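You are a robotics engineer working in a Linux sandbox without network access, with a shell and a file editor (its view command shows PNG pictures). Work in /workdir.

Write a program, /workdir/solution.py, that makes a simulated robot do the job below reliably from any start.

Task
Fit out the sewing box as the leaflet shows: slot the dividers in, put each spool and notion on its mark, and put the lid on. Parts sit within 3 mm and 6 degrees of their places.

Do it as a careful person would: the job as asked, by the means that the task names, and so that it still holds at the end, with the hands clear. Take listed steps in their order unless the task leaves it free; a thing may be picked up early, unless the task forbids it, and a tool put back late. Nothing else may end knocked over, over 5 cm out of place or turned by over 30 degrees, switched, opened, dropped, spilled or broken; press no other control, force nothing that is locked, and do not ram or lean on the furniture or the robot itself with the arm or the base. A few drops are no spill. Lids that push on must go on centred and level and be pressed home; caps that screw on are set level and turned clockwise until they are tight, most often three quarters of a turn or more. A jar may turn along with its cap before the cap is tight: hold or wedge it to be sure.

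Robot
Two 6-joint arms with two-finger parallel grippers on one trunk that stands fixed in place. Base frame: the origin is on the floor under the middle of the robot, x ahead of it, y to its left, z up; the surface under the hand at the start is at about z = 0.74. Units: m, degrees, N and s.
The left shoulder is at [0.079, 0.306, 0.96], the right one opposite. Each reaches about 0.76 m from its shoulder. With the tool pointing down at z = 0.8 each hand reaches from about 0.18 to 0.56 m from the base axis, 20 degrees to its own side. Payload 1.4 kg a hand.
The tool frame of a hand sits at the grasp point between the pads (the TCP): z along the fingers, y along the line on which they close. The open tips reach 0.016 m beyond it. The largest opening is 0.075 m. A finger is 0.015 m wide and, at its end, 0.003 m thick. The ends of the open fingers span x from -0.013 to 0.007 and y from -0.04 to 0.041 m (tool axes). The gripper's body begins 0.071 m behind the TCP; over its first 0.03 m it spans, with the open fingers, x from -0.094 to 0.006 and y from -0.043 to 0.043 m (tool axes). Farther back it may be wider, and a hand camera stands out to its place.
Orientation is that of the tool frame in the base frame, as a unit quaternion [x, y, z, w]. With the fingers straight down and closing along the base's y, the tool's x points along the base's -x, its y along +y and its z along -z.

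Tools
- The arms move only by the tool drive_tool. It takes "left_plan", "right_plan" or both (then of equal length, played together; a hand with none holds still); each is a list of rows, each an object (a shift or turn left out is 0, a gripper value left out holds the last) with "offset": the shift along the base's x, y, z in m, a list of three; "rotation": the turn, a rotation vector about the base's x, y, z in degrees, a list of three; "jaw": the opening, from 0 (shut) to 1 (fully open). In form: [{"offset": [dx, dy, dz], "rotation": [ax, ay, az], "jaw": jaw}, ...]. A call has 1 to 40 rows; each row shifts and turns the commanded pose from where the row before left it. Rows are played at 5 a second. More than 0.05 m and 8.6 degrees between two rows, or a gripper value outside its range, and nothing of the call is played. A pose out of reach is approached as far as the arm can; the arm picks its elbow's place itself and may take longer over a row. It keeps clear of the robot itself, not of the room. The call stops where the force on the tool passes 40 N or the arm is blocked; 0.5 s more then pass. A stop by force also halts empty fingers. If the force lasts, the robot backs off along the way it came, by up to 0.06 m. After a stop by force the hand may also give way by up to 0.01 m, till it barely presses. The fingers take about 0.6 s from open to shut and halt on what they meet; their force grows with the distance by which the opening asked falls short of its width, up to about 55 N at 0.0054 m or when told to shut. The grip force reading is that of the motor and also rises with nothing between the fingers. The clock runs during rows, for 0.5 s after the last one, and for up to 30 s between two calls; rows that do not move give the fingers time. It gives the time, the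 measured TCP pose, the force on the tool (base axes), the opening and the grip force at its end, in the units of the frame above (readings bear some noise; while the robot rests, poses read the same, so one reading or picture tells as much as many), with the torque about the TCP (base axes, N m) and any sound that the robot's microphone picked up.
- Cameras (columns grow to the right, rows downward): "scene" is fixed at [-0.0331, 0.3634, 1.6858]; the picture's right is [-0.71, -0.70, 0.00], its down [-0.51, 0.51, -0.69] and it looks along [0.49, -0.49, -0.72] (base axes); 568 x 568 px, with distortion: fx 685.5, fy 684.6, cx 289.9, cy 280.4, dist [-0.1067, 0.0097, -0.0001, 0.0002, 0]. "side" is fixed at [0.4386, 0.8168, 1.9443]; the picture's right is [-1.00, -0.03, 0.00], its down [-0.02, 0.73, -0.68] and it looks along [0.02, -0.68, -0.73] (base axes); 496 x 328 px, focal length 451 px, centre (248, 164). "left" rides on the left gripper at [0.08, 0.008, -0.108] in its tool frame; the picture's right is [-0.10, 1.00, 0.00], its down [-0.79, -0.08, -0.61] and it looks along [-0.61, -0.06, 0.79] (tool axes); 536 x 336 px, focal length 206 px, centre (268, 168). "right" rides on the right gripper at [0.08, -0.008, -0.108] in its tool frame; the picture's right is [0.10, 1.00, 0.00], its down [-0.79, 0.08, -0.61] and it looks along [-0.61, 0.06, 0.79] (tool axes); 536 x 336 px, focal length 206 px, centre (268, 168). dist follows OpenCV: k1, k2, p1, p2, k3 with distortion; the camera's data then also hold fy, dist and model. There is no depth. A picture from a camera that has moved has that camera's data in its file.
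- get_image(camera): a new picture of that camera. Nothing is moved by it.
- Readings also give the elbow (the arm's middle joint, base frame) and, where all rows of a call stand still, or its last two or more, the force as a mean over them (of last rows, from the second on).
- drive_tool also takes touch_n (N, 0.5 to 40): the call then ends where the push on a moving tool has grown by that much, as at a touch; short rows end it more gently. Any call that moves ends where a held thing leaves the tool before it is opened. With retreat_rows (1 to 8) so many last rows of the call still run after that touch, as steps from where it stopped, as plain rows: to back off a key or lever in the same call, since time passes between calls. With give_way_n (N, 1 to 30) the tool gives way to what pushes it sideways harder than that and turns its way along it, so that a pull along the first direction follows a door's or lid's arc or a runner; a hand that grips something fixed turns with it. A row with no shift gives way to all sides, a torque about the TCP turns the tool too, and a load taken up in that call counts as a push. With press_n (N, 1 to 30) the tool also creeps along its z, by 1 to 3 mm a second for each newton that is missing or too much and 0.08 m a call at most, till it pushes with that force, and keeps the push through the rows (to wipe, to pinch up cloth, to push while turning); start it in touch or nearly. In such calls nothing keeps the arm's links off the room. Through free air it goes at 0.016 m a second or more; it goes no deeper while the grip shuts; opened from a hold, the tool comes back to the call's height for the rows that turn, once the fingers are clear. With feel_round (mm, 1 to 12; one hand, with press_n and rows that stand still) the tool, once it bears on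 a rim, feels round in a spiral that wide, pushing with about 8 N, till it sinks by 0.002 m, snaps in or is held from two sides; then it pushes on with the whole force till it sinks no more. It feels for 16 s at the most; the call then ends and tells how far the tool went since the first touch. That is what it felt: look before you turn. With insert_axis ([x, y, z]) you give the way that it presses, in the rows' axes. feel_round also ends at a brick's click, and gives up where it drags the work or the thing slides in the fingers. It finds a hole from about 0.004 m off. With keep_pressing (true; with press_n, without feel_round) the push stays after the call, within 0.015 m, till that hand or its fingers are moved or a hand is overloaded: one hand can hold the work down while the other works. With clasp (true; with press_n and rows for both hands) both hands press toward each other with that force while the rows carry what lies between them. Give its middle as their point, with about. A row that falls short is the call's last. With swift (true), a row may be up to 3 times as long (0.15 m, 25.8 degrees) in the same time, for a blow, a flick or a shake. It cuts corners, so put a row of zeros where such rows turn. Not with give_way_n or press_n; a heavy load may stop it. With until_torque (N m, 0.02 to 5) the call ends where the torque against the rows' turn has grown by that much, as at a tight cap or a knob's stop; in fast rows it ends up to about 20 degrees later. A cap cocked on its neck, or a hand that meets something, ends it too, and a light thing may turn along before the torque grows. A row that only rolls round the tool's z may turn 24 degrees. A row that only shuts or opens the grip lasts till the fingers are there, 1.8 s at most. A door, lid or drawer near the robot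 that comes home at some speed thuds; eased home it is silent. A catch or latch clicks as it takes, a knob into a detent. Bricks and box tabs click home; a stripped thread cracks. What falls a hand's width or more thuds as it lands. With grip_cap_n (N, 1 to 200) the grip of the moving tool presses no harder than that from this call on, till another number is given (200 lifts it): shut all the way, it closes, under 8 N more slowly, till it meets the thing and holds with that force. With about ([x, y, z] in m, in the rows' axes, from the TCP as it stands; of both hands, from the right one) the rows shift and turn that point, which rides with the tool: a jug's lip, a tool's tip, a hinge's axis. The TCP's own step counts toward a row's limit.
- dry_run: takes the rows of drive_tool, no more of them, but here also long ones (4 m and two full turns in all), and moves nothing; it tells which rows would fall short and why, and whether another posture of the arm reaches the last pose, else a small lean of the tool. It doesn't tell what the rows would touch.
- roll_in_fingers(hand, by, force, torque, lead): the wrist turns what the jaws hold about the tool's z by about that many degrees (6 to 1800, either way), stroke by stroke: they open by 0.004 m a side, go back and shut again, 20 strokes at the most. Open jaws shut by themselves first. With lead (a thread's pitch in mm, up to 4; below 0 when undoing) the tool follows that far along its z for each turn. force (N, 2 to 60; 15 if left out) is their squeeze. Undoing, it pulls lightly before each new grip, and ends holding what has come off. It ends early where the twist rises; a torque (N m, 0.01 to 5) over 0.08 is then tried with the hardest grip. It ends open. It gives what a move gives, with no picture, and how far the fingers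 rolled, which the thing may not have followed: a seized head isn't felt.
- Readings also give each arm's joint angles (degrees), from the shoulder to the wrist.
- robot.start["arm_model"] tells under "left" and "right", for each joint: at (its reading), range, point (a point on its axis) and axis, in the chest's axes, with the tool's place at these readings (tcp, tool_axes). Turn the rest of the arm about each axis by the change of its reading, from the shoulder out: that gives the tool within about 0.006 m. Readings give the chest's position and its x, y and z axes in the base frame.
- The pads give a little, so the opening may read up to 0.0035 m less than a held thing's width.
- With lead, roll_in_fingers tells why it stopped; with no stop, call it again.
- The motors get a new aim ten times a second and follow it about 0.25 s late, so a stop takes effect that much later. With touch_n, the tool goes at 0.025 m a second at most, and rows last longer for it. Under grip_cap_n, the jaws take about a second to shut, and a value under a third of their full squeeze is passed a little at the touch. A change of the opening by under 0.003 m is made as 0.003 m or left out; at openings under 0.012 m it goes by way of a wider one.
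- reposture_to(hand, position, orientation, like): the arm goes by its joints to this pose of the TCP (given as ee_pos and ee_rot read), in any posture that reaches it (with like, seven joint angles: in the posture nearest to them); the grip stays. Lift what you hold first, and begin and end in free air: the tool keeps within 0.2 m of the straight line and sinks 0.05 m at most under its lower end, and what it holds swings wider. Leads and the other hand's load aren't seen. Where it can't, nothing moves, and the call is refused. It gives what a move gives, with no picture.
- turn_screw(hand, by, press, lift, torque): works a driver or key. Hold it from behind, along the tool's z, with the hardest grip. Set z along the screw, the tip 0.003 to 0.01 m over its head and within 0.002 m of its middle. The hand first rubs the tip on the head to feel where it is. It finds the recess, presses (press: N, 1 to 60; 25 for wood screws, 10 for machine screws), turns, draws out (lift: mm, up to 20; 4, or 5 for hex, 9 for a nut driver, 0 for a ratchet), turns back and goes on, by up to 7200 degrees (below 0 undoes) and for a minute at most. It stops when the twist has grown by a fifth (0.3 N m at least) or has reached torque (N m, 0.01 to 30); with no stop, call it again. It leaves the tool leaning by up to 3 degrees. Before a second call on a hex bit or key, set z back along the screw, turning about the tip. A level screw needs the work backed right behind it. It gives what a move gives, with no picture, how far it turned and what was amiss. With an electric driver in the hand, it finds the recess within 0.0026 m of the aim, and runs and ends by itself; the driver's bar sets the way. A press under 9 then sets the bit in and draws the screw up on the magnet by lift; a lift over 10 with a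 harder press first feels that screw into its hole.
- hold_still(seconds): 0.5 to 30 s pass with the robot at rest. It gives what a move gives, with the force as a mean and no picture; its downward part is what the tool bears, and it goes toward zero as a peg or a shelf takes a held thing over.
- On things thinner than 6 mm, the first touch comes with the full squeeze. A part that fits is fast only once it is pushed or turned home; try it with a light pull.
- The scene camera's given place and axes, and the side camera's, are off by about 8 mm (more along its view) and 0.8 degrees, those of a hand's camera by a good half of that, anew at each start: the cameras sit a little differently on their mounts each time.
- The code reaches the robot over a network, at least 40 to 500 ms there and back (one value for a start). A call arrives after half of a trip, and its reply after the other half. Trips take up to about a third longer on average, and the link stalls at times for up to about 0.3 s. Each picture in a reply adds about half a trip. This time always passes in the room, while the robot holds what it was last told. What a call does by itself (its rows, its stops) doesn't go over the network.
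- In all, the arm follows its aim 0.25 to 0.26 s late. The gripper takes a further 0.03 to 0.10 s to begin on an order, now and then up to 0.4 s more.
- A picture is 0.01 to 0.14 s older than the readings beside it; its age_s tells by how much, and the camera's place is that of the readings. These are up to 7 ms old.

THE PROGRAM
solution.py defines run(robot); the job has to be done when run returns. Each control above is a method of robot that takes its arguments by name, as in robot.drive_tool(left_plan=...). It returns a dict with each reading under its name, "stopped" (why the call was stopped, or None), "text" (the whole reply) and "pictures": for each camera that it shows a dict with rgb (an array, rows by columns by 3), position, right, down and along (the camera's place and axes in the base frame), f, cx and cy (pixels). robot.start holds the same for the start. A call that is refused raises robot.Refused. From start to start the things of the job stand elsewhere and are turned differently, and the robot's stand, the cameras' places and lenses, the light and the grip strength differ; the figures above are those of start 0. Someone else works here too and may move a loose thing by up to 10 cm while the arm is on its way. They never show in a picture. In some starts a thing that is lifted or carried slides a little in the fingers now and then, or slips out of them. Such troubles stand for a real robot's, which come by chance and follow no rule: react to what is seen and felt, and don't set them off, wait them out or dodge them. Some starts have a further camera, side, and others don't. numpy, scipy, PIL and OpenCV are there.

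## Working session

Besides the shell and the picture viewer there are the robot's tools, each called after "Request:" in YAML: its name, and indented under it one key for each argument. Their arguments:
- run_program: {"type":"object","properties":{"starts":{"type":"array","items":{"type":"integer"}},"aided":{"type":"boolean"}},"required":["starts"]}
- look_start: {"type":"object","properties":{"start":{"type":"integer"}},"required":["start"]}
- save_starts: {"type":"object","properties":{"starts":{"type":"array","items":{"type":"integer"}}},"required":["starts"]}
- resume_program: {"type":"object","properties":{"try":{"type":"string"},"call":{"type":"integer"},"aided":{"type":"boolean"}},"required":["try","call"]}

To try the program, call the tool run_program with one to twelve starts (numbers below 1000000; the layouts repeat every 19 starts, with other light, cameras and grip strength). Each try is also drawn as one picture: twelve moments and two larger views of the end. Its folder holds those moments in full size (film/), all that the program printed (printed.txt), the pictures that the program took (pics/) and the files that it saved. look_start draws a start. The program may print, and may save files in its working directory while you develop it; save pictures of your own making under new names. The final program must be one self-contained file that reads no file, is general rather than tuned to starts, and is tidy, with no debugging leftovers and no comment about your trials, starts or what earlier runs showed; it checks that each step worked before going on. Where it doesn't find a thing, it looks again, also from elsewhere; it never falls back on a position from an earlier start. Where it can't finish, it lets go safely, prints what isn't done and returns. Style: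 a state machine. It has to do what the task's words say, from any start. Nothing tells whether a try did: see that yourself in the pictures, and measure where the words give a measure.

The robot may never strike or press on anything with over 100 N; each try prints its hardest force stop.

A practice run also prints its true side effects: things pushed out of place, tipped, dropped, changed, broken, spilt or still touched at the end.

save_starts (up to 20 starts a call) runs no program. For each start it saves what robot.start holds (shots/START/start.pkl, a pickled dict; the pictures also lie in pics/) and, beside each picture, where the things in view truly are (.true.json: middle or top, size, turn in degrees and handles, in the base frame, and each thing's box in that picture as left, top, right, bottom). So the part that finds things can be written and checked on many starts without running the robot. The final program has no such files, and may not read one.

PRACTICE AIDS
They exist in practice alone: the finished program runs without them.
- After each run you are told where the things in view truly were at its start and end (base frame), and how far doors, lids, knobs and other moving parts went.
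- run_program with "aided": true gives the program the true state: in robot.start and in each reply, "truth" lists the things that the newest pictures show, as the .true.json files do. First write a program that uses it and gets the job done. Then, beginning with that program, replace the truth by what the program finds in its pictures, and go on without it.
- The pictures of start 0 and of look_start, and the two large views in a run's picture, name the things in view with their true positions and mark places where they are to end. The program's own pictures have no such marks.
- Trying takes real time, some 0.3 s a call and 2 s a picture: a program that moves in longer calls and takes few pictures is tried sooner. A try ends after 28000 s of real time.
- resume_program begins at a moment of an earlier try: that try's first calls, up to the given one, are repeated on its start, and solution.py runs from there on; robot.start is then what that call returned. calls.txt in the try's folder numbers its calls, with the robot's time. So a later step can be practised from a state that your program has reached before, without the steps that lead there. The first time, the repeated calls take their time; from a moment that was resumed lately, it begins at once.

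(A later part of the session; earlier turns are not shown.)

```bash
cd /workdir; cat src/s3_model.py src/s4_vision.py
```

```text
# ----------------------------------------------------- what the robot believes

class Belief:
    """The joint covariance of the errors of everything that is estimated."""

    def __init__(self):
        self.cov = np.zeros((0, 0))
        self.members = []

    def enrol(self, member, cov):
        self.members.append(member)
        self.cov = block_diag(self.cov, cov)
        return slice(len(self.cov) - len(cov), len(self.cov))

    def reset(self, slot, cov):
        self.cov[slot, :] = self.cov[:, slot] = 0
        self.cov[slot, slot] = cov

    def loosen(self, slot, cov):
        self.cov[slot, slot] += cov

    def correct(self, step):
        for member in self.members:
            member.correct(step[member.slot])

    def snapshot(self):
        return self.cov.copy(), [dict(vars(member)) for member in self.members]

    def restore(self, snapshot):
        self.cov = snapshot[0].copy()
        for member, state in zip(self.members, snapshot[1]):
            vars(member).update(state)


class Arm:
    """An arm's readings, its last command and its calibration.

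    The true joint angles are the read ones plus offsets, plus sag under
    gravity, plus a play that changes as the joints move.  The shoulder's
    place and lean and the links' lengths have small errors, too.
    """

    PLAY = np.array([0.14, 0.06, 0.06, 0.1, 0.12, 0.12]) * DEG
    # Offsets (6), sag (4), play (6), shoulder's place (3) and lean (2), lengths (3).
    USUAL = np.r_[np.zeros(6), np.array([0.6, -0.1, 0.35, 2.1]) * DEG, np.zeros(6),
                  -1, 0, -1.8, 0, -0.9 * DEG, -1.4, -0.85, -0.85]
    DOUBT = np.r_[np.array([0.7, 0.3, 0.3, 3.8, 1.8, 3, 0.15, 0.15, 0.15, 0.4]) * DEG, PLAY,
                  2, 2, 2.5, 0.2 * DEG, 0.4 * DEG, 2, 2, 2]

    def __init__(self, name, belief, start):
        self.name, self.belief = name, belief
        self.side = 1 if name == 'left' else -1
        self.shoulder = np.array([60.0, 300.0 * self.side, 960.0])
        self.errors = self.USUAL
        picture = start['pictures'][name]
        axes = np.array([picture['right'], picture['down'], picture['along']]).T
        axes = Rotation.from_matrix(self.pose_read(start)[:3, :3].T @ axes).as_matrix()
        self.mount = frame((80, 8 * self.side, -108), axes)
        # The offsets turn the tool but leave its place right in the middle of its range.
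        middle = tool_pose((450, 290 * self.side, 940), 0)
        _, points, axes = chain(self.shoulder, solve_joints(self.shoulder, middle))
        root = np.diag(self.DOUBT)
        root[16:19, :6] = 0.9 * np.cross(axes, points - middle[:3, 3]).T * self.DOUBT[:6]
        self.slot = belief.enrol(self, block_diag(root @ root.T, spread((3.3, 3.3, 6.5), 0.35)))
        self.play = slice(self.slot.start + 10, self.slot.start + 16)
        self.mount_slot = slice(self.slot.stop - 6, self.slot.stop)
        self.home = tool_pose((280, 380 * self.side, 950), 0, 8 * DEG)
        self.held = None
        self.sag = np.zeros(6)
        self.aim = self.pose_read(start)
        self.joints = solve_joints(self.shoulder, self.aim)
        self.read(start)

    def pose_read(self, reply):
        return frame(1000 * np.array(reply[self.name + '_ee_pos']),
                     Rotation.from_quat(reply[self.name + '_ee_rot']).as_matrix())

    def read(self, reply):
        """Take over new readings; the play is forgotten as far as the joints moved."""
        joints = solve_joints(self.shoulder, self.pose_read(reply))
        joints = self.joints if joints is None else joints
        moved = abs(joints - self.joints)
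        keep = np.exp(-moved.max() / (20 * DEG) - np.minimum(moved / (2 * DEG), 0.25))
        cov = self.belief.cov
        cov[self.play, :] *= keep[:, None]
        cov[:, self.play] *= keep
        self.belief.loosen(self.play, np.diag((1 - keep ** 2) * self.PLAY ** 2))
        self.errors = self.errors * np.r_[np.ones(10), keep, np.ones(8)]
        self.joints = joints
        self.width = 1000 * reply[self.name + '_grip_width']
        self.force = np.array(reply[self.name + '_force'])

    def correct(self, step):
        self.errors = self.errors + step[:-6]
        self.mount = self.mount @ nudge(step[-6:])

    def bending(self, joints):
        """Matrices that turn the errors into joint angles and into a twist of the arm."""
        tool, points, axes = chain(self.shoulder, joints)
        weight = carry(tool, np.array([-40.0, 0.0, -130.0])) - points
        levers = (axes[:, 1] * weight[:, 0] - axes[:, 0] * weight[:, 1])[1:5] / (400, 250, 100, 100)
        angles = np.hstack([np.eye(6), np.eye(6)[:, 1:5] * levers, np.eye(6), np.zeros((6, 8))])
        twist = np.zeros((6, 24))
        twist[:5, 16:21] = np.eye(5)
        x, y, z = self.shoulder
        twist[:3, 19:21] = (0, -z), (z, 0), (-y, x)
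        twist[:3, 21:] = unit(points[2:5] - points[1:4]).T
        return angles, twist

    def pose(self, joints=None):
        """The true pose of the tool."""
        joints = self.joints if joints is None else joints
        angles, twist = self.bending(joints)
        return nudge(twist @ self.errors) @ chain(self.shoulder, joints + angles @ self.errors)[0]

    def tool_twists(self, joints):
        """Base-frame twists of the tool per error in the belief."""
        angles, twist = self.bending(joints)
        _, points, axes = chain(self.shoulder, joints + angles @ self.errors)
        out = np.zeros((6, len(self.belief.cov)))
        out[:, self.slot][:, :-6] = np.c_[np.cross(points, axes), axes].T @ angles + twist
        return out

    def joints_for(self, pose, rounds=3):
        """The readings at which the tool truly has this pose, or None."""
        angles, twist = self.bending(self.joints)
        for left in range(rounds, 0, -1):
            true = solve_joints(self.shoulder, inverse(nudge(twist @ self.errors)) @ pose)
            if true is None:
                return None
            joints = true - angles @ self.errors
            if left > 1:
                angles, twist = self.bending(joints)
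        return joints

    def strain(self, pose):
        """How awkward a pose is: 0 for an easy one, infinite beyond the joints' limits."""
        joints = self.joints_for(pose, 2) if pose[1, 3] * self.side > -200 else None
        if joints is None:
            return np.inf
        slack = min((joints - JOINT_LOW).min(), (JOINT_HIGH - joints).min())
        if slack < 2 * DEG:
            return np.inf
        return 1.5 * max(0, 1 - slack / (20 * DEG)) ** 2 + 0.12 * joints[4:] @ joints[4:]

    def gripper(self, tool, width):
        """The placed solids of the hand."""
        jaws = [(solids[side], tool @ frame((0, side * width / 2, 0)))
                for solids in (FINGERS, KNUCKLES) for side in (-1, 1)]
        return jaws + [(HAND, tool), (CAMERA, tool @ self.mount)]


class Thing:
    """A rigid thing; its pose is in the base frame, or in that of what holds it.

    It is sought by its `paints`, in the orientations `rests`, and is taken to
    be in place while at least the share `crisp` of its edges shows.
    """

    def __init__(self, name, solid, belief, paints='', rests=(), crisp=0.48):
        self.name, self.solid, self.belief = name, solid, belief
        self.paints, self.rests, self.crisp = paints, rests, crisp
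        self.local = None
        self.holder = None
        self.slot = belief.enrol(self, spread(1, 1))

    def correct(self, step):
        if self.local is not None:
            self.local = self.local @ nudge(step)

    def pose(self):
        return self.local if self.holder is None else self.holder.pose() @ self.local

    def centre(self):
        return carry(self.pose(), self.solid.middle)

    def doubt(self, shift, turn):
        """A covariance from deviations along the axes of the base or of the holder."""
        axes = block_diag(self.local[:3, :3], self.local[:3, :3])
        return axes.T @ spread(shift, turn) @ axes

    def put(self, pose, shift, turn, holder=None):
        self.holder = holder
        self.local = pose if holder is None else inverse(holder.pose()) @ pose
        self.belief.reset(self.slot, self.doubt(shift, turn))

    def loosen(self, shift, turn):
        self.belief.loosen(self.slot, self.doubt(shift, turn))


# ------------------------------------------------------------------ seeing

# How much darker or lighter than expected one side of an edge may be, and the trust in that.
SHADOWS = {0: 1.0, -0.35: 0.8, 0.35: 0.8, -0.7: 0.6, 0.7: 0.6}


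class View:
    """One picture from a hand camera, with the arms' readings beside it."""

    def __init__(self, picture, arm, arms):
        self.arm = arm
        self.postures = {a: (a.joints, a.width) for a in arms}
        self.rgb = picture['rgb'].astype(np.float32)
        self.linear = (self.rgb / 255) ** 2.2
        self.focal = picture['f']
        self.centre = np.array([picture['cx'], picture['cy']]) - 0.5
        self.size = np.array(self.rgb.shape[1::-1])
        self.wobble = np.zeros(6)
        self.cast = None
        self.stage([])

    def stage(self, things):
        """Place the camera, the hands and the things as they are now believed to be."""
        self.tools = {arm: arm.pose(joints) for arm, (joints, _) in self.postures.items()}
        self.pose = self.tools[self.arm] @ self.arm.mount @ nudge(self.wobble)
        self.placed = {thing: (thing.solid, self.pose_of(thing)) for thing in things}
        self.backdrop = None
        for arm, (_, width) in self.postures.items():
            parts = arm.gripper(self.tools[arm], width)
            for k, part in enumerate(parts[:-1] if arm is self.arm else parts):
                self.placed[arm, k] = part

    def pose_of(self, thing):
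        if thing is None or thing in self.tools:
            return self.tools.get(thing, np.eye(4))
        return self.pose_of(thing.holder) @ thing.local

    def project(self, points):
        local = carry(inverse(self.pose), points)
        return local[:, :2] / np.maximum(local[:, 2:], 1.0) * self.focal + self.centre

    def within(self, pixels, margin=3):
        return ((pixels > margin) & (pixels < self.size - 1 - margin)).all(1)

    def rays(self, pixels):
        return unit(np.c_[(pixels - self.centre) / self.focal, np.ones(len(pixels))]) \
            @ self.pose[:3, :3].T

    def on_level(self, pixels, height):
        rays, eye = self.rays(pixels), self.pose[:3, 3]
        return eye + rays * (height - eye[2]) / np.minimum(rays[:, 2:], -1e-3)

    def trace(self, rays, placed=None):
        """Depth, paint and normal of what the models put along each ray."""
        eye = self.pose[:3, 3]
        depth = np.minimum((TABLE - eye[2]) / np.minimum(rays[:, 2], -1e-6), 3000.0)
        paint = np.zeros(len(rays), int)
        normal = np.tile(UP, (len(rays), 1))
        for solid, pose in self.placed.values() if placed is None else placed:
            middle = carry(pose, solid.middle) - eye
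            k = np.flatnonzero(middle @ middle - np.maximum(rays @ middle, 0) ** 2
                               < solid.radius ** 2)
            if len(k):
                d, p, n = solid.cast(carry(inverse(pose), eye), rays[k] @ pose[:3, :3])
                nearer = d < depth[k]
                k = k[nearer]
                depth[k], paint[k], normal[k] = d[nearer], p[nearer], n[nearer] @ pose[:3, :3].T
        return depth, paint, normal

    def grid(self, step):
        return np.mgrid[step // 2:self.size[0]:step, step // 2:self.size[1]:step].reshape(2, -1).T

    def balance(self):
        """Estimate the picture's exposure and colour cast from the large surfaces."""
        pixels = self.grid(12)
        rays = self.rays(pixels)
        depth, paint, normal = self.trace(rays)
        x, y, _ = (self.pose[:3, 3] + rays * depth[:, None]).T
        known = np.isin(paint, [PAINTS.index(p) for p in ('table', 'board', 'liner', 'patch')])
        known &= (normal[:, 2] > 0.9) & (x > 190) & (x < 700) & (y > -650) & (y < 380)
        casts = (tone(self.rgb[pixels[:, 1], pixels[:, 0]]) - TONE_UP[paint])[known]
        casts = casts[np.hypot(casts[:, 1], casts[:, 2]) < 0.35]
        self.cast = np.median(casts, 0) if len(casts) > 15 else np.zeros(3)

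    def gain(self, points, expected, paint, margin):
        """How much better than the staged models surfaces at these points explain the picture.

        Gives the log likelihood ratios, and which points are in view and no
        more than `margin` behind what is staged.
        """
        if self.backdrop is None:
            pixels = self.grid(2)
            depth, behind, normal = self.trace(self.rays(pixels))
            tones = tone(cv2.blur(self.rgb, (3, 3))[pixels[:, 1], pixels[:, 0]]) - self.cast
            self.backdrop = depth, tones, likelihood(tones, shade(behind, normal), behind)
        depth, tones, known = self.backdrop
        pixels = self.project(points.reshape(-1, 3))
        seen = self.within(pixels, 0).reshape(points.shape[:-1])
        index = np.where(seen, (((pixels / 2).astype(int)) @ (self.size[1] // 2, 1)).reshape(seen.shape), 0)
        seen &= np.linalg.norm(points - self.pose[:3, 3], axis=-1) < depth[index] + margin
        return seen * (likelihood(tones[index], expected, paint) - known[index]), seen

    def template(self, solid, pose, count):
        """Evenly spread points on what would show of a solid, with their tones and paints."""
        eye, middle = self.pose[:3, 3], carry(pose, solid.middle)
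        plane = np.linalg.svd([middle - eye])[2][1:]
        grid = np.mgrid[-count:count + 1, -count:count + 1].reshape(2, -1).T
        rays = unit(middle - eye + grid @ plane * 1.1 * solid.radius / count)
        depth, paint, normal = solid.cast(carry(inverse(pose), eye), rays @ pose[:3, :3])
        k = np.isfinite(depth)
        return eye + rays[k] * depth[k, None], shade(paint[k], normal[k] @ pose[:3, :3].T), paint[k]

    def edges(self, key):
        """Those points on a placed solid's edges that should show as clean steps."""
        solid, pose = self.placed[key]
        eye = self.pose[:3, 3]
        local, along = solid.outline(carry(inverse(pose), eye))
        points = carry(pose, local)
        pixels = self.project(points)
        k = np.flatnonzero(self.within(pixels) & ((points - eye) @ self.pose[:3, 2] > 15))
        far = np.linalg.norm(points[k] - eye, axis=1)
        k = k[self.trace((points[k] - eye) / far[:, None])[0] > far - 1.2]
        tangent = (self.project(points[k] + 0.1 * along[k] @ pose[:3, :3].T) - pixels[k]) * 10
        across = unit(tangent)[:, ::-1] * (-1, 1)
        beside = pixels[k] + np.array([-1.8, -0.3, 0.3, 1.8])[:, None, None] * across
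        depth, paint, normal = self.trace(self.rays(beside.reshape(-1, 2)))
        tones = shade(paint, normal).reshape(4, -1, 3)
        logs = tones @ TONE_TO_LOG
        steps = np.linalg.norm(np.diff(logs, axis=0), axis=2)
        clean = (steps[1] > 0.18) & (np.maximum(steps[0], steps[2]) < 0.45 * steps[1])
        depth, paint = depth.reshape(4, -1)[1:3], paint.reshape(4, -1)[1:3]
        clean &= (paint[0] != paint[1]) | (normal.reshape(4, -1, 3)[1:3].prod(0).sum(1) < 0.6)
        own = depth < np.linalg.norm(points[k] - eye, axis=1) + 6
        own &= (paint != 0) | (paint[::-1] == 0)
        share = np.minimum(np.linalg.norm(tangent, axis=1) * solid.step / 4, 1)
        share *= np.where((paint[0] == paint[1]) & own.all(0), 0.4, 1)
        found = dict(index=k, local=local[k], pixel=pixels[k], across=across, paint=paint.T,
                     tone=tones[1:3].transpose(1, 0, 2), own=own.T, contrast=logs[2] - logs[1],
                     share=share)
        return {name: value[clean] for name, value in found.items()}

    def match(self, edges, reach):
        """Search across each edge point; gives the offsets found and their weights."""
        pitch = max(0.5, reach / 12)
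        half = int(round(max(1.0, reach / 5) / pitch))
        count = int(reach / pitch) + half + 1
        offsets = np.arange(-count, count + 1) * pitch
        across = edges['across']
        profile = 0
        for aside in np.array([-1, 0, 1]) * max(0.8, pitch):
            at = (edges['pixel'] + aside * across[:, ::-1] * (1, -1))[:, None] \
                + offsets[:, None] * across[:, None]
            profile = profile + cv2.remap(self.linear, at.astype(np.float32), None,
                                          cv2.INTER_CUBIC, borderMode=cv2.BORDER_REPLICATE) / 3
        total = np.cumsum(np.pad(np.maximum(profile, 1e-4), ((0, 0), (1, 0), (0, 0))), axis=1)
        means = (total[:, half:] - total[:, :-half]) / half
        before, after = means[:, :-half], means[:, half:]
        offsets = (offsets[half - 1:-half] + offsets[half:len(offsets) - half + 1]) / 2
        wanted = np.linalg.norm(edges['contrast'], axis=1)[:, None]
        tones = [tone(255 * side ** (1 / 2.2)) for side in (before, after)]
        change = (tones[1] - tones[0]) @ TONE_TO_LOG
        contrast = np.max([trust * (change * unit(edges['contrast'] + shadow)[:, None]).sum(2)
                           for shadow, trust in SHADOWS.items()], 0)
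        slope = np.linalg.norm((after - before) / (means.mean(1, keepdims=True) + 0.01), axis=2)
        odd = sum(edges['own'][:, s, None]
                  * oddness(tones[s] - self.cast, edges['tone'][:, s, None], edges['paint'][:, s, None])
                  for s in (0, 1)) / np.maximum(edges['own'].sum(1), 1)[:, None]
        likely = 1 / (1 + (odd / (20 if reach > 10 else 50)) ** 2)
        score = np.minimum(contrast, 0.4 * wanted) * likely * np.exp(-0.5 * (offsets / reach) ** 2)
        peak = (slope[:, 1:-1] >= slope[:, :-2]) & (slope[:, 1:-1] > slope[:, 2:])
        score = np.where(peak, score[:, 1:-1], 0)
        row, best = np.arange(len(score)), score.argmax(1)
        a, b, c = (slope[row, best + k] for k in range(3))
        offset = offsets[best + 1] + pitch / 2 * (a - c) / np.minimum(a - 2 * b + c, -1e-9)
        weight = np.clip((contrast * likely)[row, best + 1] / 0.25, 0, 1) * (score[row, best] > 0.03)
        return np.where(weight > 0, offset, 0), weight


def fit(belief, views, things, keys, reaches, wobble=(0.4, 0.1)):
    """Adjust the belief until the edges of some models lie on those in the pictures.

    `keys` are things, or (arm, number) for fingers; the search across the
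    edges narrows through `reaches` (pixels).  Gives per key how many edge
    points should be in view and which share of them is found in place.
    """
    size = len(belief.cov)
    prior = block_diag(np.linalg.inv(belief.cov), *[np.linalg.inv(spread(*wobble))] * len(views))
    total = np.r_[np.zeros(size), np.concatenate([view.wobble for view in views])]
    for reach in reaches:
        matches = []
        for view in views:
            view.stage(things)
            if view.cast is None or reach > 10:
                view.balance()
            matches.append({})
            for key in keys:
                edges = view.edges(key)
                if len(edges['index']):
                    offset, edges['weight'] = view.match(edges, reach)
                    edges['found'] = edges['pixel'] + offset[:, None] * edges['across']
                    matches[-1][key] = edges
        for _ in range(3):
            info, pull = prior.copy(), prior @ total
            for number, (view, matched) in enumerate(zip(views, matches)):
                view.stage(things)
                moves = {arm: np.pad(arm.tool_twists(joints), ((0, 0), (0, 6 * len(views))))
                         for arm, (joints, _) in view.postures.items()}
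                camera = moves[view.arm].copy()
                camera[:, view.arm.mount_slot] = twists(view.pose)
                camera[:, size + 6 * number:size + 6 * number + 6] = twists(view.pose)
                for key, edges in matched.items():
                    pose = view.placed[key][1]
                    move, link = -camera, key[0] if isinstance(key, tuple) else key
                    while isinstance(link, Thing):
                        move[:, link.slot] = twists(view.pose_of(link))
                        link = link.holder
                    move += moves.get(link, 0)
                    points = carry(pose, edges['local'])
                    seen, across = carry(inverse(view.pose), points), edges['across']
                    edges['miss'] = ((view.project(points) - edges['found']) * across).sum(1)
                    slope = np.c_[across, -(across * seen[:, :2]).sum(1) / seen[:, 2]]
                    slope = (slope * view.focal / seen[:, 2:]) @ view.pose[:3, :3].T
                    slope = np.c_[slope, np.cross(points, slope)]
                    weight = edges['weight'] * edges['share'] / (0.3 + 0.25 * reach) ** 2 \
                        / (1 + (edges['miss'] / (0.3 + 0.3 * reach)) ** 2) ** 2
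                    info += move.T @ (slope.T * weight @ slope) @ move
                    pull += move.T @ (slope.T @ (weight * edges['miss']))
            step = -np.linalg.solve(info, pull)
            total += step
            belief.correct(step)
            for view, shake in zip(views, total[size:].reshape(-1, 6)):
                view.wobble = shake.copy()
    cov = np.linalg.inv(info)[:size, :size]
    belief.cov = (cov + cov.T) / 2
    quality = {}
    for key in keys:
        sets = [matched[key] for matched in matches if key in matched]
        count = sum(edges['share'].sum() for edges in sets)
        good = sum(edges['share'] @ ((edges['weight'] > 0) & (abs(edges['miss']) < 0.8))
                   for edges in sets)
        quality[key] = (count, good / max(count, 1e-9))
    for view, matched in zip(views, matches):
        view.stage(things)
        view.matched = matched
    return quality
```

```bash
cd /workdir; cat src/s7_plan.py
```

```text
# ---------------------------------------------------------------- planning

# A way to hold a thing: the tool's pose in its frame, the width between the pads, a cost.
Grip = namedtuple('Grip', 'pose width cost')
# A thing's place in the box, how far above it the thing begins to enter, how
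# exactly (x, y) it must then be lined up, and the grip force it can take.
Seat = namedtuple('Seat', 'pose mouth tolerance force')
# One move of a thing: `goals` are poses with costs, in the box's frame for a final move.
Move = namedtuple('Move', 'thing arm grip opening goals final')
# What is kept free beyond the models of the fingertips, the knuckles, the hand and its camera.
SPARES, GROUND_SPARES = (0, 0, 3, 3, 8, 6), (-2.5, -2.5, 3, 3, 4, 4)
GUARD_OPENING = 10.0
UPRIGHT_GRIP = tool_pose((26, 0, 30), 0, 8 * DEG)


def grips_at(place, heading, width, tilts, depths=(6,), cost=0.0):
    """Grips round a point of a thing, which lies `depths` beyond the TCP."""
    return [Grip(tool_pose(place, heading * DEG, tilt * DEG) @ frame((0, 0, -depth)), width,
                 cost + (min(abs(tilt - 8), abs(abs(tilt) - 90)) / 45) ** 2 + (depth - 6) / 12)
            for tilt in tilts for depth in depths]


def spins(count):
    return [frame(turn=turn) for turn in turns(count)]


class Planner:
    """Chooses which hand moves a thing, with which grip, and where to."""

    def __init__(self, scene):
        self.scene, self.arms = scene, scene.rig.arms
        self.stations = []
        self.failures = []
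        long, first, second = scene.dividers
        self.seats = {
            long: Seat(flat(0, 0, FLOOR), 27.5, (1.0, 0.6), 200),
            first: Seat(flat(-CROSS_X, 0, FLOOR, np.pi / 2), 27.5, (1.0, 0.6), 200),
            second: Seat(flat(CROSS_X, 0, FLOOR, np.pi / 2), 27.5, (1.0, 0.6), 200),
            **{thing: Seat(flat(PEG_X[colour], ROW_Y, FLOOR), 30, (0.8, 0.8), 25)
               for colour, thing in scene.spools.items()},
            scene.needles: Seat(flat(NEEDLES_X, ROW_Y, FLOOR), 19.5, (0.8, 0.8), 20),
            scene.thimble: Seat(flat(THIMBLE_X, ROW_Y, FLOOR), 20, (1.0, 1.0), 15),
            scene.tin: Seat(flat(71.3, -33.5, FLOOR), 28, (2.0, 2.0), 20),
            scene.tape: Seat(flat(0, -33.5, FLOOR), 28, (2.0, 2.0), 20),
            scene.cushion: Seat(flat(-71.3, -33.5, FLOOR), 28, (2.0, 2.0), 15),
            scene.lid: Seat(flat(0, 0, SHOULDER), LIP - SHOULDER, (0.7, 0.7), 200)}
        # Height and diameter at which the round things are held.
        self.waists = {**dict.fromkeys(scene.spools.values(), (37, 28.8)),
                       scene.needles: (38, 16.4), scene.thimble: (14.5, 16), scene.tin: (35, 39),
                       scene.tape: (14, 38), scene.cushion: (23, 46)}

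    # -- grips and poses

    def grips(self, thing):
        """The ways to hold a thing that stands, up to its symmetry."""
        scene, tilts = self.scene, (8, 18, 28, 36, 44)
        if thing is scene.box:
            walls = [((109 * s, y, 23), 90 * t, abs(y) / 60 + 0.3)
                     for s in (-1, 1) for t in (-1, 1) for y in (-40, -28, 28, 40)]
            walls += [((x, 69 * s, 23), 90 + 90 * t, abs(x) / 60)
                      for s in (-1, 1) for t in (-1, 1) for x in (-65, 0, 65)]
            return [grip for place, heading, cost in walls
                    for grip in grips_at(place, heading, 8, tilts, cost=cost)]
        if thing is scene.lid:
            return [grip for heading in range(0, 180, 15)
                    for grip in grips_at((0, 0, 50), heading, 23.4, (0, *tilts, 51, 57))]
        if thing in scene.dividers:
            return [grip for x in (-55, -42, -34, -26, -15, 0, 26, 34) if abs(x) < thing.solid.high[0] - 15
                    for grip in grips_at((x, 0, 24), 0, 4, tilts, cost=(x / 60) ** 2)]
        height, width = self.waists[thing]
        return grips_at((0, 0, height), 0, width, (0, 10, 20, 30, 40), (6, 10))

    def righting_grips(self, thing):
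        """Slanted grips, with which a round thing can be taken lying and put down standing."""
        height, width = self.waists[thing]
        return grips_at((0, 0, height), 0, width, (-40, -50, -45), (6, 10, 13))

    def symmetries(self, thing):
        return spins(24 if thing in self.scene.small else 1 if thing is self.scene.box else 2)

    def reversible(self, thing):
        return thing is self.scene.tape or thing in self.scene.spools.values()

    def sources(self, thing):
        """The poses that the thing may be taken to have, in its own frame."""
        if thing not in self.scene.small:
            return self.symmetries(thing)
        ends = [np.eye(4)] + [frame((0, 0, thing.solid.high[2]), about(0, np.pi))] * self.reversible(thing)
        level = [end @ flat(0, 0, 0, np.arctan2(*(thing.pose() @ end)[2, 1::-1])) for end in ends]
        return [pose @ spin for pose in level for spin in spins(24)]

    def lean(self, thing):
        lean = lean_of(thing.pose())
        return min(lean, np.pi - lean) if self.reversible(thing) else lean

    # -- what is in the way

    def clearance(self, arm, tool, width, obstacles, most=6.0):
        """The least gap between the hand and anything near it."""
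        for k, (solid, pose) in enumerate(arm.gripper(tool, width)):
            points = carry(pose, solid.points)
            most = min(most, (points[:, 2] - self.scene.ground(points)).min() - GROUND_SPARES[k])
            for other, place in obstacles:
                if most > 0:
                    most = gap_between(solid, pose, other, place, most + SPARES[k]) - SPARES[k]
        return most

    def obstacles(self, without=()):
        return [(TRUNK, np.eye(4))] + [(thing.solid, thing.pose()) for thing in self.scene.known()[1:]
                                      if thing not in without]

    def mistrust(self, arm, tool):
        """A cost for tool poses like those at which something has gone wrong."""
        return sum(arm is other and np.linalg.norm(tool[:3, 3] - pose[:3, 3]) < 20
                   and np.trace(tool[:3, :3].T @ pose[:3, :3]) > 2.95 for other, pose in self.failures)

    def best_pose(self, arm, options, grip, load, widths, obstacles, limit=np.inf):
        """The cheapest of (pose of the thing, cost): its cost, number and the jaws' width."""
        ranked = []
        for number, (pose, cost) in enumerate(options):
            tool = pose @ grip
            if tool[2, 2] < -0.6 and cost < limit:
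                cost += arm.strain(tool) / 2 + self.mistrust(arm, tool)
                cost += max(0, 3 - TRUNK.distance(carry(tool, HAND_ENDS)).min() / 8)
                if cost < limit:
                    ranked.append((cost + arm.strain(lifted(tool, load)) / 2, number, tool))
        best = (limit, None, None)
        for cost, number, tool in sorted(ranked, key=lambda entry: entry[0]):
            for width, extra in zip(widths, (0, 0, 2)):
                if cost + extra < best[0]:
                    gap = self.clearance(arm, tool, width, obstacles)
                    total = cost + extra + 3 * (1 - gap / 6) ** 2 if gap > 0.7 else np.inf
                    best = (total, number, width) if total < best[0] else best
        return best

    def in_base(self, goals, final):
        base = self.scene.box.pose() if final else np.eye(4)
        return [(base @ pose, cost) for pose, cost in goals]

    def transfer(self, thing, grips, goals, final=False, ignore=()):
        """The cost of the best Move of a thing to one of some goals, and the Move or None."""
        sources = self.sources(thing)
        starts = [(thing.pose() @ pose, 0.0) for pose in sources]
        around, ahead = self.obstacles(ignore), self.obstacles((thing, *ignore))
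        ends = dict.fromkeys(self.arms, goals)
        if thing in self.scene.dividers and not final:
            ends = {arm: [(pose, cost + min(arm.strain(pose @ UPRIGHT_GRIP), 3)) for pose, cost in goals]
                    for arm in self.arms}
        limit, best = np.inf, None
        for grip, arm in itertools.product(sorted(grips, key=lambda grip: grip.cost), self.arms):
            load = carry(inverse(grip.pose), thing.solid.points[::3])
            widths = [min(grip.width + extra, FULL_OPEN) for extra in (16, 9, 5)]
            first, source, opening = self.best_pose(arm, starts, grip.pose, load, widths, around,
                                                    limit - grip.cost)
            if source is not None:
                second, goal, _ = self.best_pose(arm, self.in_base(ends[arm], final), grip.pose, load,
                                                 [grip.width + 5], ahead, limit - grip.cost - first)
                if goal is not None:
                    limit = grip.cost + first + second
                    best = Move(thing, arm, grip._replace(pose=sources[source] @ grip.pose), opening,
                                [(pose @ inverse(sources[source]), cost) for pose, cost in ends[arm]], final)
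        LOG('   plan', thing.name, 'final' if final else 'spot', '%.2f' % limit, best and (best.arm.name, best.opening, best.grip.pose[:3, 3], round(np.arccos(-best.grip.pose[2, 2]) / DEG)))  # DEV
        return limit, best

    def goal_for(self, move):
        """The goal that is still free and suits the way the thing sits in the hand, or None."""
        thing, grip = move.thing, inverse(move.thing.local)
        load = carry(thing.local, thing.solid.points[::3])
        goals = [goal for goal in move.goals if move.final or self.is_free(thing, goal[0])]
        _, number, _ = self.best_pose(move.arm, self.in_base(goals, move.final), grip, load,
                                      [move.grip.width + 3], self.obstacles([thing]))
        return None if number is None else goals[number][0]

    def regrip(self, thing, arm):
        """The Move to its seat for a divider that stands between the fingers, or None."""
        limit, best, around = np.inf, None, self.obstacles([thing])
        for grip, spin in itertools.product(self.grips(thing), spins(2)):
            grip = grip._replace(pose=spin @ grip.pose)
            if grip.pose[1, 1] * thing.local[1, 1] > 0:
                load, cost = carry(inverse(grip.pose), thing.solid.points[::3]), grip.cost
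                for options in ([(thing.pose(), 0.0)], self.in_base(self.seat_goals(thing), True)):
                    cost += self.best_pose(arm, options, grip.pose, load, [GUARD_OPENING], around)[0]
                if cost < limit:
                    limit, best = cost, Move(thing, arm, grip, GUARD_OPENING, self.seat_goals(thing), True)
        LOG('   plan regrip', '%.2f' % limit, best and (best.grip.pose[:3, 3], round(np.arccos(-best.grip.pose[2, 2]) / DEG)))  # DEV
        return best

    # -- free places

    def is_level(self, solid, pose, margin=10):
        points = carry(pose, solid.points[::3])
        points = np.vstack([points + (x, y, 0) for x in (-margin, margin) for y in (-margin, margin)])
        return np.ptp(self.scene.ground(points, False)) < 2 and points[:, 0].min() > 185

    def room(self, thing, pose, most=50.0):
        """The gap between a thing at a pose and the others."""
        for other in self.scene.known()[1:]:
            if other is not thing:
                solid = BOX_SPACE if other is self.scene.box else other.solid
                most = gap_between(thing.solid, pose, solid, other.pose(), most)
        return most

    def is_free(self, thing, pose, least=5.0):
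        """Whether a thing has room at a pose, outside the places that are kept for the box."""
        return self.room(thing, pose, least) >= least and (thing is self.scene.box or all(
            gap_between(thing.solid, pose, BOX_SPACE, station, least) >= least for station in self.stations))

    def spots(self, thing, orientations, handy=320, count=6):
        """Free resting poses at a handy distance from a shoulder, with costs.

        `orientations` gives the ones that are wanted at a place.
        """
        goals, taken = [], []
        places = np.mgrid[225:530:20, -560:370:20].reshape(2, -1).T
        reach = np.min([np.linalg.norm(places - arm.shoulder[:2], axis=1) for arm in self.arms], 0)
        costs = (np.linalg.norm(places - thing.centre()[:2], axis=1) / 400
                 + np.maximum(abs(reach - handy) - 50, 0) / 80)
        for least, extra in ((40, 0), (22, 1)):
            for place, cost in sorted(zip(places, costs), key=lambda entry: entry[1]):
                if len(taken) == count or cost > 2.5:
                    break
                if all(np.linalg.norm(place - other) > 55 for other in taken):
                    poses = [self.scene.rested(thing.solid, place, turn) for turn in orientations(place)]
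                    free = [pose for pose in poses
                            if self.is_level(thing.solid, pose) and self.is_free(thing, pose, least)]
                    taken += [place] * bool(free)
                    goals += [(pose, cost + extra) for pose in free]
        return goals

    def standing_spots(self, thing):
        if thing not in self.scene.small:
            # Pale wood shows best on the green board.
            return [(pose, cost + 0.7 * (thing in self.scene.dividers and pose[2, 3] < TABLE + 4))
                    for pose, cost in self.spots(thing, lambda place: turns(12), 350, 9)]
        return [(pose @ spin, cost) for pose, cost in self.spots(thing, lambda place: turns(1))
                for spin in spins(12)]

    def lying_spots(self, thing):
        """Poses lying with the top toward a shoulder, from which the thing can be stood up."""
        def orientations(place):
            x, y = min((arm.shoulder[:2] - place for arm in self.arms), key=np.linalg.norm)
            return [about(2, np.arctan2(y, x) + yaw * DEG) @ about(1, np.pi / 2) @ about(2, np.pi)
                    for yaw in (-25, 0, 25)]

        grip, goals = self.righting_grips(thing)[-1], []
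        for pose, cost in self.spots(thing, orientations, 410, 10):
            cost = min(self.best_pose(arm, [(pose, cost)], grip.pose, None, [grip.width + 16],
                                      self.obstacles([thing]))[0] for arm in self.arms)
            goals += [(pose @ spin, cost) for spin in spins(2) if cost < np.inf]
        return goals

    def spare_spots(self, thing):
        lying = self.lying_spots(thing) if thing in self.scene.small else []
        return self.standing_spots(thing) + [(pose, cost + 2) for pose, cost in lying]

    # -- routes

    def routes(self, thing, final):
        """Kinds of moves for a thing: (extra cost, grips, function that gives the goals, final)."""
        if thing in self.scene.small and self.lean(thing) > 45 * DEG:
            middle, length = thing.solid.middle, thing.solid.high[2]
            across = grips_at(middle, 0, self.waists[thing][1], (90, -90, 70, -70, 135, -135),
                              (6, 10, 12))
            endwise = [Grip(frame(middle, about(1, np.pi / 2) @ about(2, turn))
                            @ frame((0, 0, -depth)), length, 0.6 + depth / 20)
                       for turn in (-np.pi / 2, np.pi / 2) for depth in (6, 11)]
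            return [(0, self.righting_grips(thing), self.standing_spots, False),
                    (2.5, across + endwise, self.lying_spots, False)]
        return ([(0, self.grips(thing), self.seat_goals, True)] * final
                + [(2.5, self.grips(thing), self.standing_spots, False)])

    def seat_goals(self, thing):
        return [(self.seats[thing].pose @ spin, 0.0) for spin in self.symmetries(thing)]

    def step_for(self, thing, final, ignore=()):
        """The next move that brings a thing toward its seat, or just out of the way."""
        limit, best = np.inf, None
        for extra, grips, goals, into_box in self.routes(thing, final):
            if limit > extra + 0.5:
                cost, move = self.transfer(thing, grips, goals(thing), into_box, ignore)
                if cost + extra < limit:
                    limit, best = cost + extra, move
        return best

    def in_station(self, pose):
        return [thing for thing in (*self.scene.small, self.scene.lid, *self.scene.dividers)
                if thing.local is not None and thing.holder is None
                and gap_between(BOX_SPACE, pose, thing.solid, thing.pose()) < 18]

    def best_station(self, candidates):
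        """The level one of (pose, cost) that has the least to clear away, in a list."""
        ranked = [(cost + len(self.in_station(pose)), k) for k, (pose, cost) in enumerate(candidates)
                  if self.is_level(BOX_SPACE, pose, 9)]
        return [candidates[k][0] for _, k in sorted(ranked)[:1]]

    def work_station(self):
        """Where the box can stand within reach of both hands."""
        return self.best_station([(flat(x, y, TABLE, np.pi / 2), abs(x - 330) / 60 + (y / 50) ** 2)
                                  for x in range(300, 355, 5) for y in range(-60, 61, 15)])

    def halfway_station(self):
        """Where the box can be put down nearer, to be taken with another grip."""
        pose, rack = self.scene.box.pose(), self.scene.rack
        poses = [(shifted(pose, (-x, y, 0)), abs(x - 90) / 25 + abs(y) / 40)
                 for x in range(30, 131, 10) for y in (-40, -20, 0, 20, 40)]
        return self.best_station([(pose, cost) for pose, cost in poses if rack.local is None
                                  or gap_between(BOX_SPACE, pose, FULL_RACK, rack.pose()) > 12])

    def box_is_handy(self):
        pose = self.scene.box.pose()
        return (288 < pose[0, 3] < 375 and abs(pose[1, 3]) < 100 and lean_of(pose) < 1.5 * DEG
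                and abs(pose[0, 0]) < 0.6)

    def box_move(self, ignore=()):
        """The box's move to the work station or, if that is awkward, to a nearer place."""
        box, limit, best = self.scene.box, np.inf, None
        for extra, station in zip((0, 1), self.stations):
            goals = [(pose, abs(yaw_of(inverse(pose) @ box.pose())) / 3)
                     for pose in (station @ spin for spin in spins(2))]
            cost, move = self.transfer(box, self.grips(box), goals, ignore=ignore)
            if cost + extra < limit:
                limit, best = cost + extra, move
            if limit < 2.5:
                break
        return limit, best

    def move_for(self, thing):
        """The next move for a thing: its own, or that of something in its way."""
        scene = self.scene
        self.stations = self.work_station() if thing is scene.box else []
        if thing is scene.box:
            blocking = [other for station in self.stations for other in self.in_station(station)]
            if self.box_move(blocking)[0] > 2.5:
                self.stations += self.halfway_station()
            for station in self.stations:
                for other in self.in_station(station):
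                    if move := self.step_for(other, False):
                        return move

        def plan(ignore=()):
            return self.box_move(ignore)[1] if thing is scene.box else self.step_for(thing, True, ignore)

        if move := plan():
            return move
        loose = sorted((other for other in scene.small if other is not thing
                        and other.local is not None and other.holder is None),
                       key=lambda other: np.linalg.norm(other.centre() - thing.centre()))
        for others in [[other] for other in loose[:4]] + [loose[:3]]:
            if plan(others):
                for other in others:
                    if move := self.step_for(other, False):
                        return move
        return None

    def pressing_pose(self, arm, lid):
        """The pose in which the shut fingers stand upright on the lid's knob."""
        top = carry(lid.pose(), LID.high[2] * UP) + 16 * UP
        poses = [(tool_pose(top, heading * DEG), 0.0) for heading in range(-90, 91, 15)]
        _, number, _ = self.best_pose(arm, poses, np.eye(4), None, [0], self.obstacles([lid]))
        return None if number is None else poses[number][0]

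    def viewpoint(self, arm, goal, worker, tool):
        """A pose from which an idle hand's camera sees a long thing at its goal from the side."""
        target, ranked = goal[:3, 3] + 20 * UP, []
        for x, y, heading, tilt in itertools.product(range(250, 551, 30), range(40, 281, 30),
                                                     range(-150, 151, 15), (15, 30, 45)):
            pose = lifted(tool_pose((x, target[1] + y * arm.side, TABLE), heading * DEG, tilt * DEG))
            camera = pose @ arm.mount
            right, down, ahead = carry(inverse(camera), target)
            if ahead > 0 and abs(right) < 0.8 * ahead and -0.55 < down / ahead < 0.05:
                sight = camera[:3, 3] - target
                endwise = max(abs(unit(sight[:2]) @ goal[:2, 0]) - 0.6, 0)
                ranked.append((np.linalg.norm(sight) / 200 + 4 * endwise + unit(sight)[2]
                               + down / ahead + arm.strain(pose), pose))
        now = worker.gripper(worker.pose(), 40)
        then = worker.gripper(tool, 40) + now
        if worker.held is not None:
            now.append((worker.held.solid, worker.held.pose()))
        for cost, pose in sorted(ranked, key=lambda entry: entry[0]):
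            if cost < np.inf and self.clearance(arm, pose, FULL_OPEN, then, 55) >= 55 \
                    and self.clearance(arm, pose, FULL_OPEN, [(TRUNK, np.eye(4))], 20) >= 20:
                way = Rig.route(arm, pose, ROW_SHIFT) or []
                if way and all(self.clearance(arm, step, FULL_OPEN, now, 35) >= 35 for step in way[::2]):
                    return pose
        return None
```

```bash
cd /workdir; cat sub.py; cat dev.py | head -80; cat > /tmp/gm.py <<'E'
import glob,re,numpy as np
m=[]
for f in sorted(glob.glob('runs/01[5-8]_*/log.txt')):
    for l in open(f):
        if 'grasp miss' in l:
            v=np.array([float(x) for x in re.findall(r'-?\d+\.?\d*',l.split('grasp miss')[1])])
            m.append((np.linalg.norm(v),f,v))
m.sort(key=lambda e:-e[0])
print(len(m))
for e in m[:12]: print(e)
E
python /tmp/gm.py
```

```text
def sub(f,a,b):
    f='/workdir/src/'+f if not f.startswith('/') else f
    s=open(f).read(); assert s.count(a)==1,(f,a,s.count(a)); open(f,'w').write(s.replace(a,b))
def span(f,a,z,b):
    f='/workdir/src/'+f; s=open(f).read(); i=s.index(a); j=s.index(z,i) if z else len(s); open(f,'w').write(s[:i]+b+s[j:])


# ---- development wrapper
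import pickle as _pickle, traceback as _tb, time as _time
class _Log:
    verbose=False; stop=None; rec=None; lines=[]
    def __call__(s,*a):
        s.lines.append(' '.join(map(str,a)))
        if s.rec is None or getattr(s.rec,'offline',False) is True: print(*a)
    def fine(s,*a):
        if s.verbose: print(*a)
    def state(s,job,st):
        s.job=job; r=getattr(job.rig,'reply',None) or {}
        s(f'[{len(s.rec.log)-1} t={r.get("t",0):.0f}]',st.name,job.move.thing.name if job.move and st.name not in('CHOOSE','SEARCH','FINISH') else '')
        if STOP and STOP(job,st): raise KeyboardInterrupt
LOG=_Log(); STOP=None; _DRAW={}
_look=Scene.look
def _drawlook(s,arms,focus=()):
    V=_look(s,arms,focus); n=len(LOG.rec.log)-len(V)
    for i,v in enumerate(V):
        P=[np.c_[v.project(carry(v.placed[k][1],e['local'])),np.where(e['weight']==0,0,np.where(abs(e['miss'])<.8,1,2))] for k,e in v.matched.items() if k in v.placed]
        _DRAW[n+i]=np.vstack(P).astype(np.float32) if P else None
    return V
Scene.look=_drawlook
class _Rec:
    offline=False
    def __init__(s,robot):
        s.r=robot; s.Refused=robot.Refused; s.start=robot.start; s.log=[('start',{},s.pack(robot.start))]
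    def pack(s,r):
        r=dict(r); r['pictures']={k:dict(p,rgb=cv2.imencode('.png',p['rgb'])[1]) for k,p in (r.get('pictures') or {}).items()}; return r
    def __getattr__(s,n):
        def call(**k):
            r=getattr(s.r,n)(**k); s.log.append((n,k,s.pack(r)))
            if r.get('stopped') or 'out of reach' in r['text']: LOG('   !!',r.get('stopped'),[l[:150] for l in r['text'].split('\n') if not l.startswith(('left_','right_','chest','t:','left joints','right joints'))])
            else:
                x=[l[:150] for l in r['text'].split('\n') if not l.startswith(('left_','right_','chest','t:','left joints','right joints','taken'))]
                if x: LOG('   !!',x)
            return r
        return call
_run=run
def run(robot):
    np.set_printoptions(precision=1,suppress=True,linewidth=170)
    if getattr(robot,'offline',False) is True: LOG.rec=robot; return _run(robot)
    LOG.rec=rec=_Rec(robot)
    try: _run(rec)
    except KeyboardInterrupt: pass
    except Exception: LOG(_tb.format_exc()); print(_tb.format_exc()[-400:])
    finally: _pickle.dump(_DRAW,open('draw.pkl','wb')); _pickle.dump(rec.log,open('rec.pkl','wb')); open('log.txt','w').write('\n'.join(LOG.lines)+'\n')
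410
(np.float64(23.297210133404384), 'runs/017_start12/log.txt', array([ -1.6,   1.4, -23.2]))
(np.float64(16.908281994336384), 'runs/017_start9/log.txt', array([ -5.6,   6.2, -14.7]))
(np.float64(14.567429423202983), 'runs/018_start8/log.txt', array([  0.1,  -2.2, -14.4]))
(np.float64(12.823805987303457), 'runs/017_start12/log.txt', array([  1.3,  -2. , -12.6]))
(np.float64(9.104394543296111), 'runs/017_start12/log.txt', array([-0.2, -0.2, -9.1]))
(np.float64(3.3181320046074116), 'runs/016_start3/log.txt', array([-2. ,  0.5, -2.6]))
(np.float64(3.028200785945344), 'runs/017_start9/log.txt', array([-1.6,  2.5, -0.6]))
(np.float64(2.9274562336608896), 'runs/015_start1/log.txt', array([-1.6,  0.5, -2.4]))
(np.float64(2.6286878856189833), 'runs/018_start6/log.txt', array([1.3, 0.9, 2.1]))
(np.float64(2.4677925358506134), 'runs/017_start9/log.txt', array([-1.1, -2.2, -0.2]))
(np.float64(2.418677324489565), 'runs/017_start13/log.txt', array([ 0.8, -2. , -1.1]))
(np.float64(2.23606797749979), 'runs/015_start0/log.txt', array([ 1.2, -1. ,  1.6]))
```

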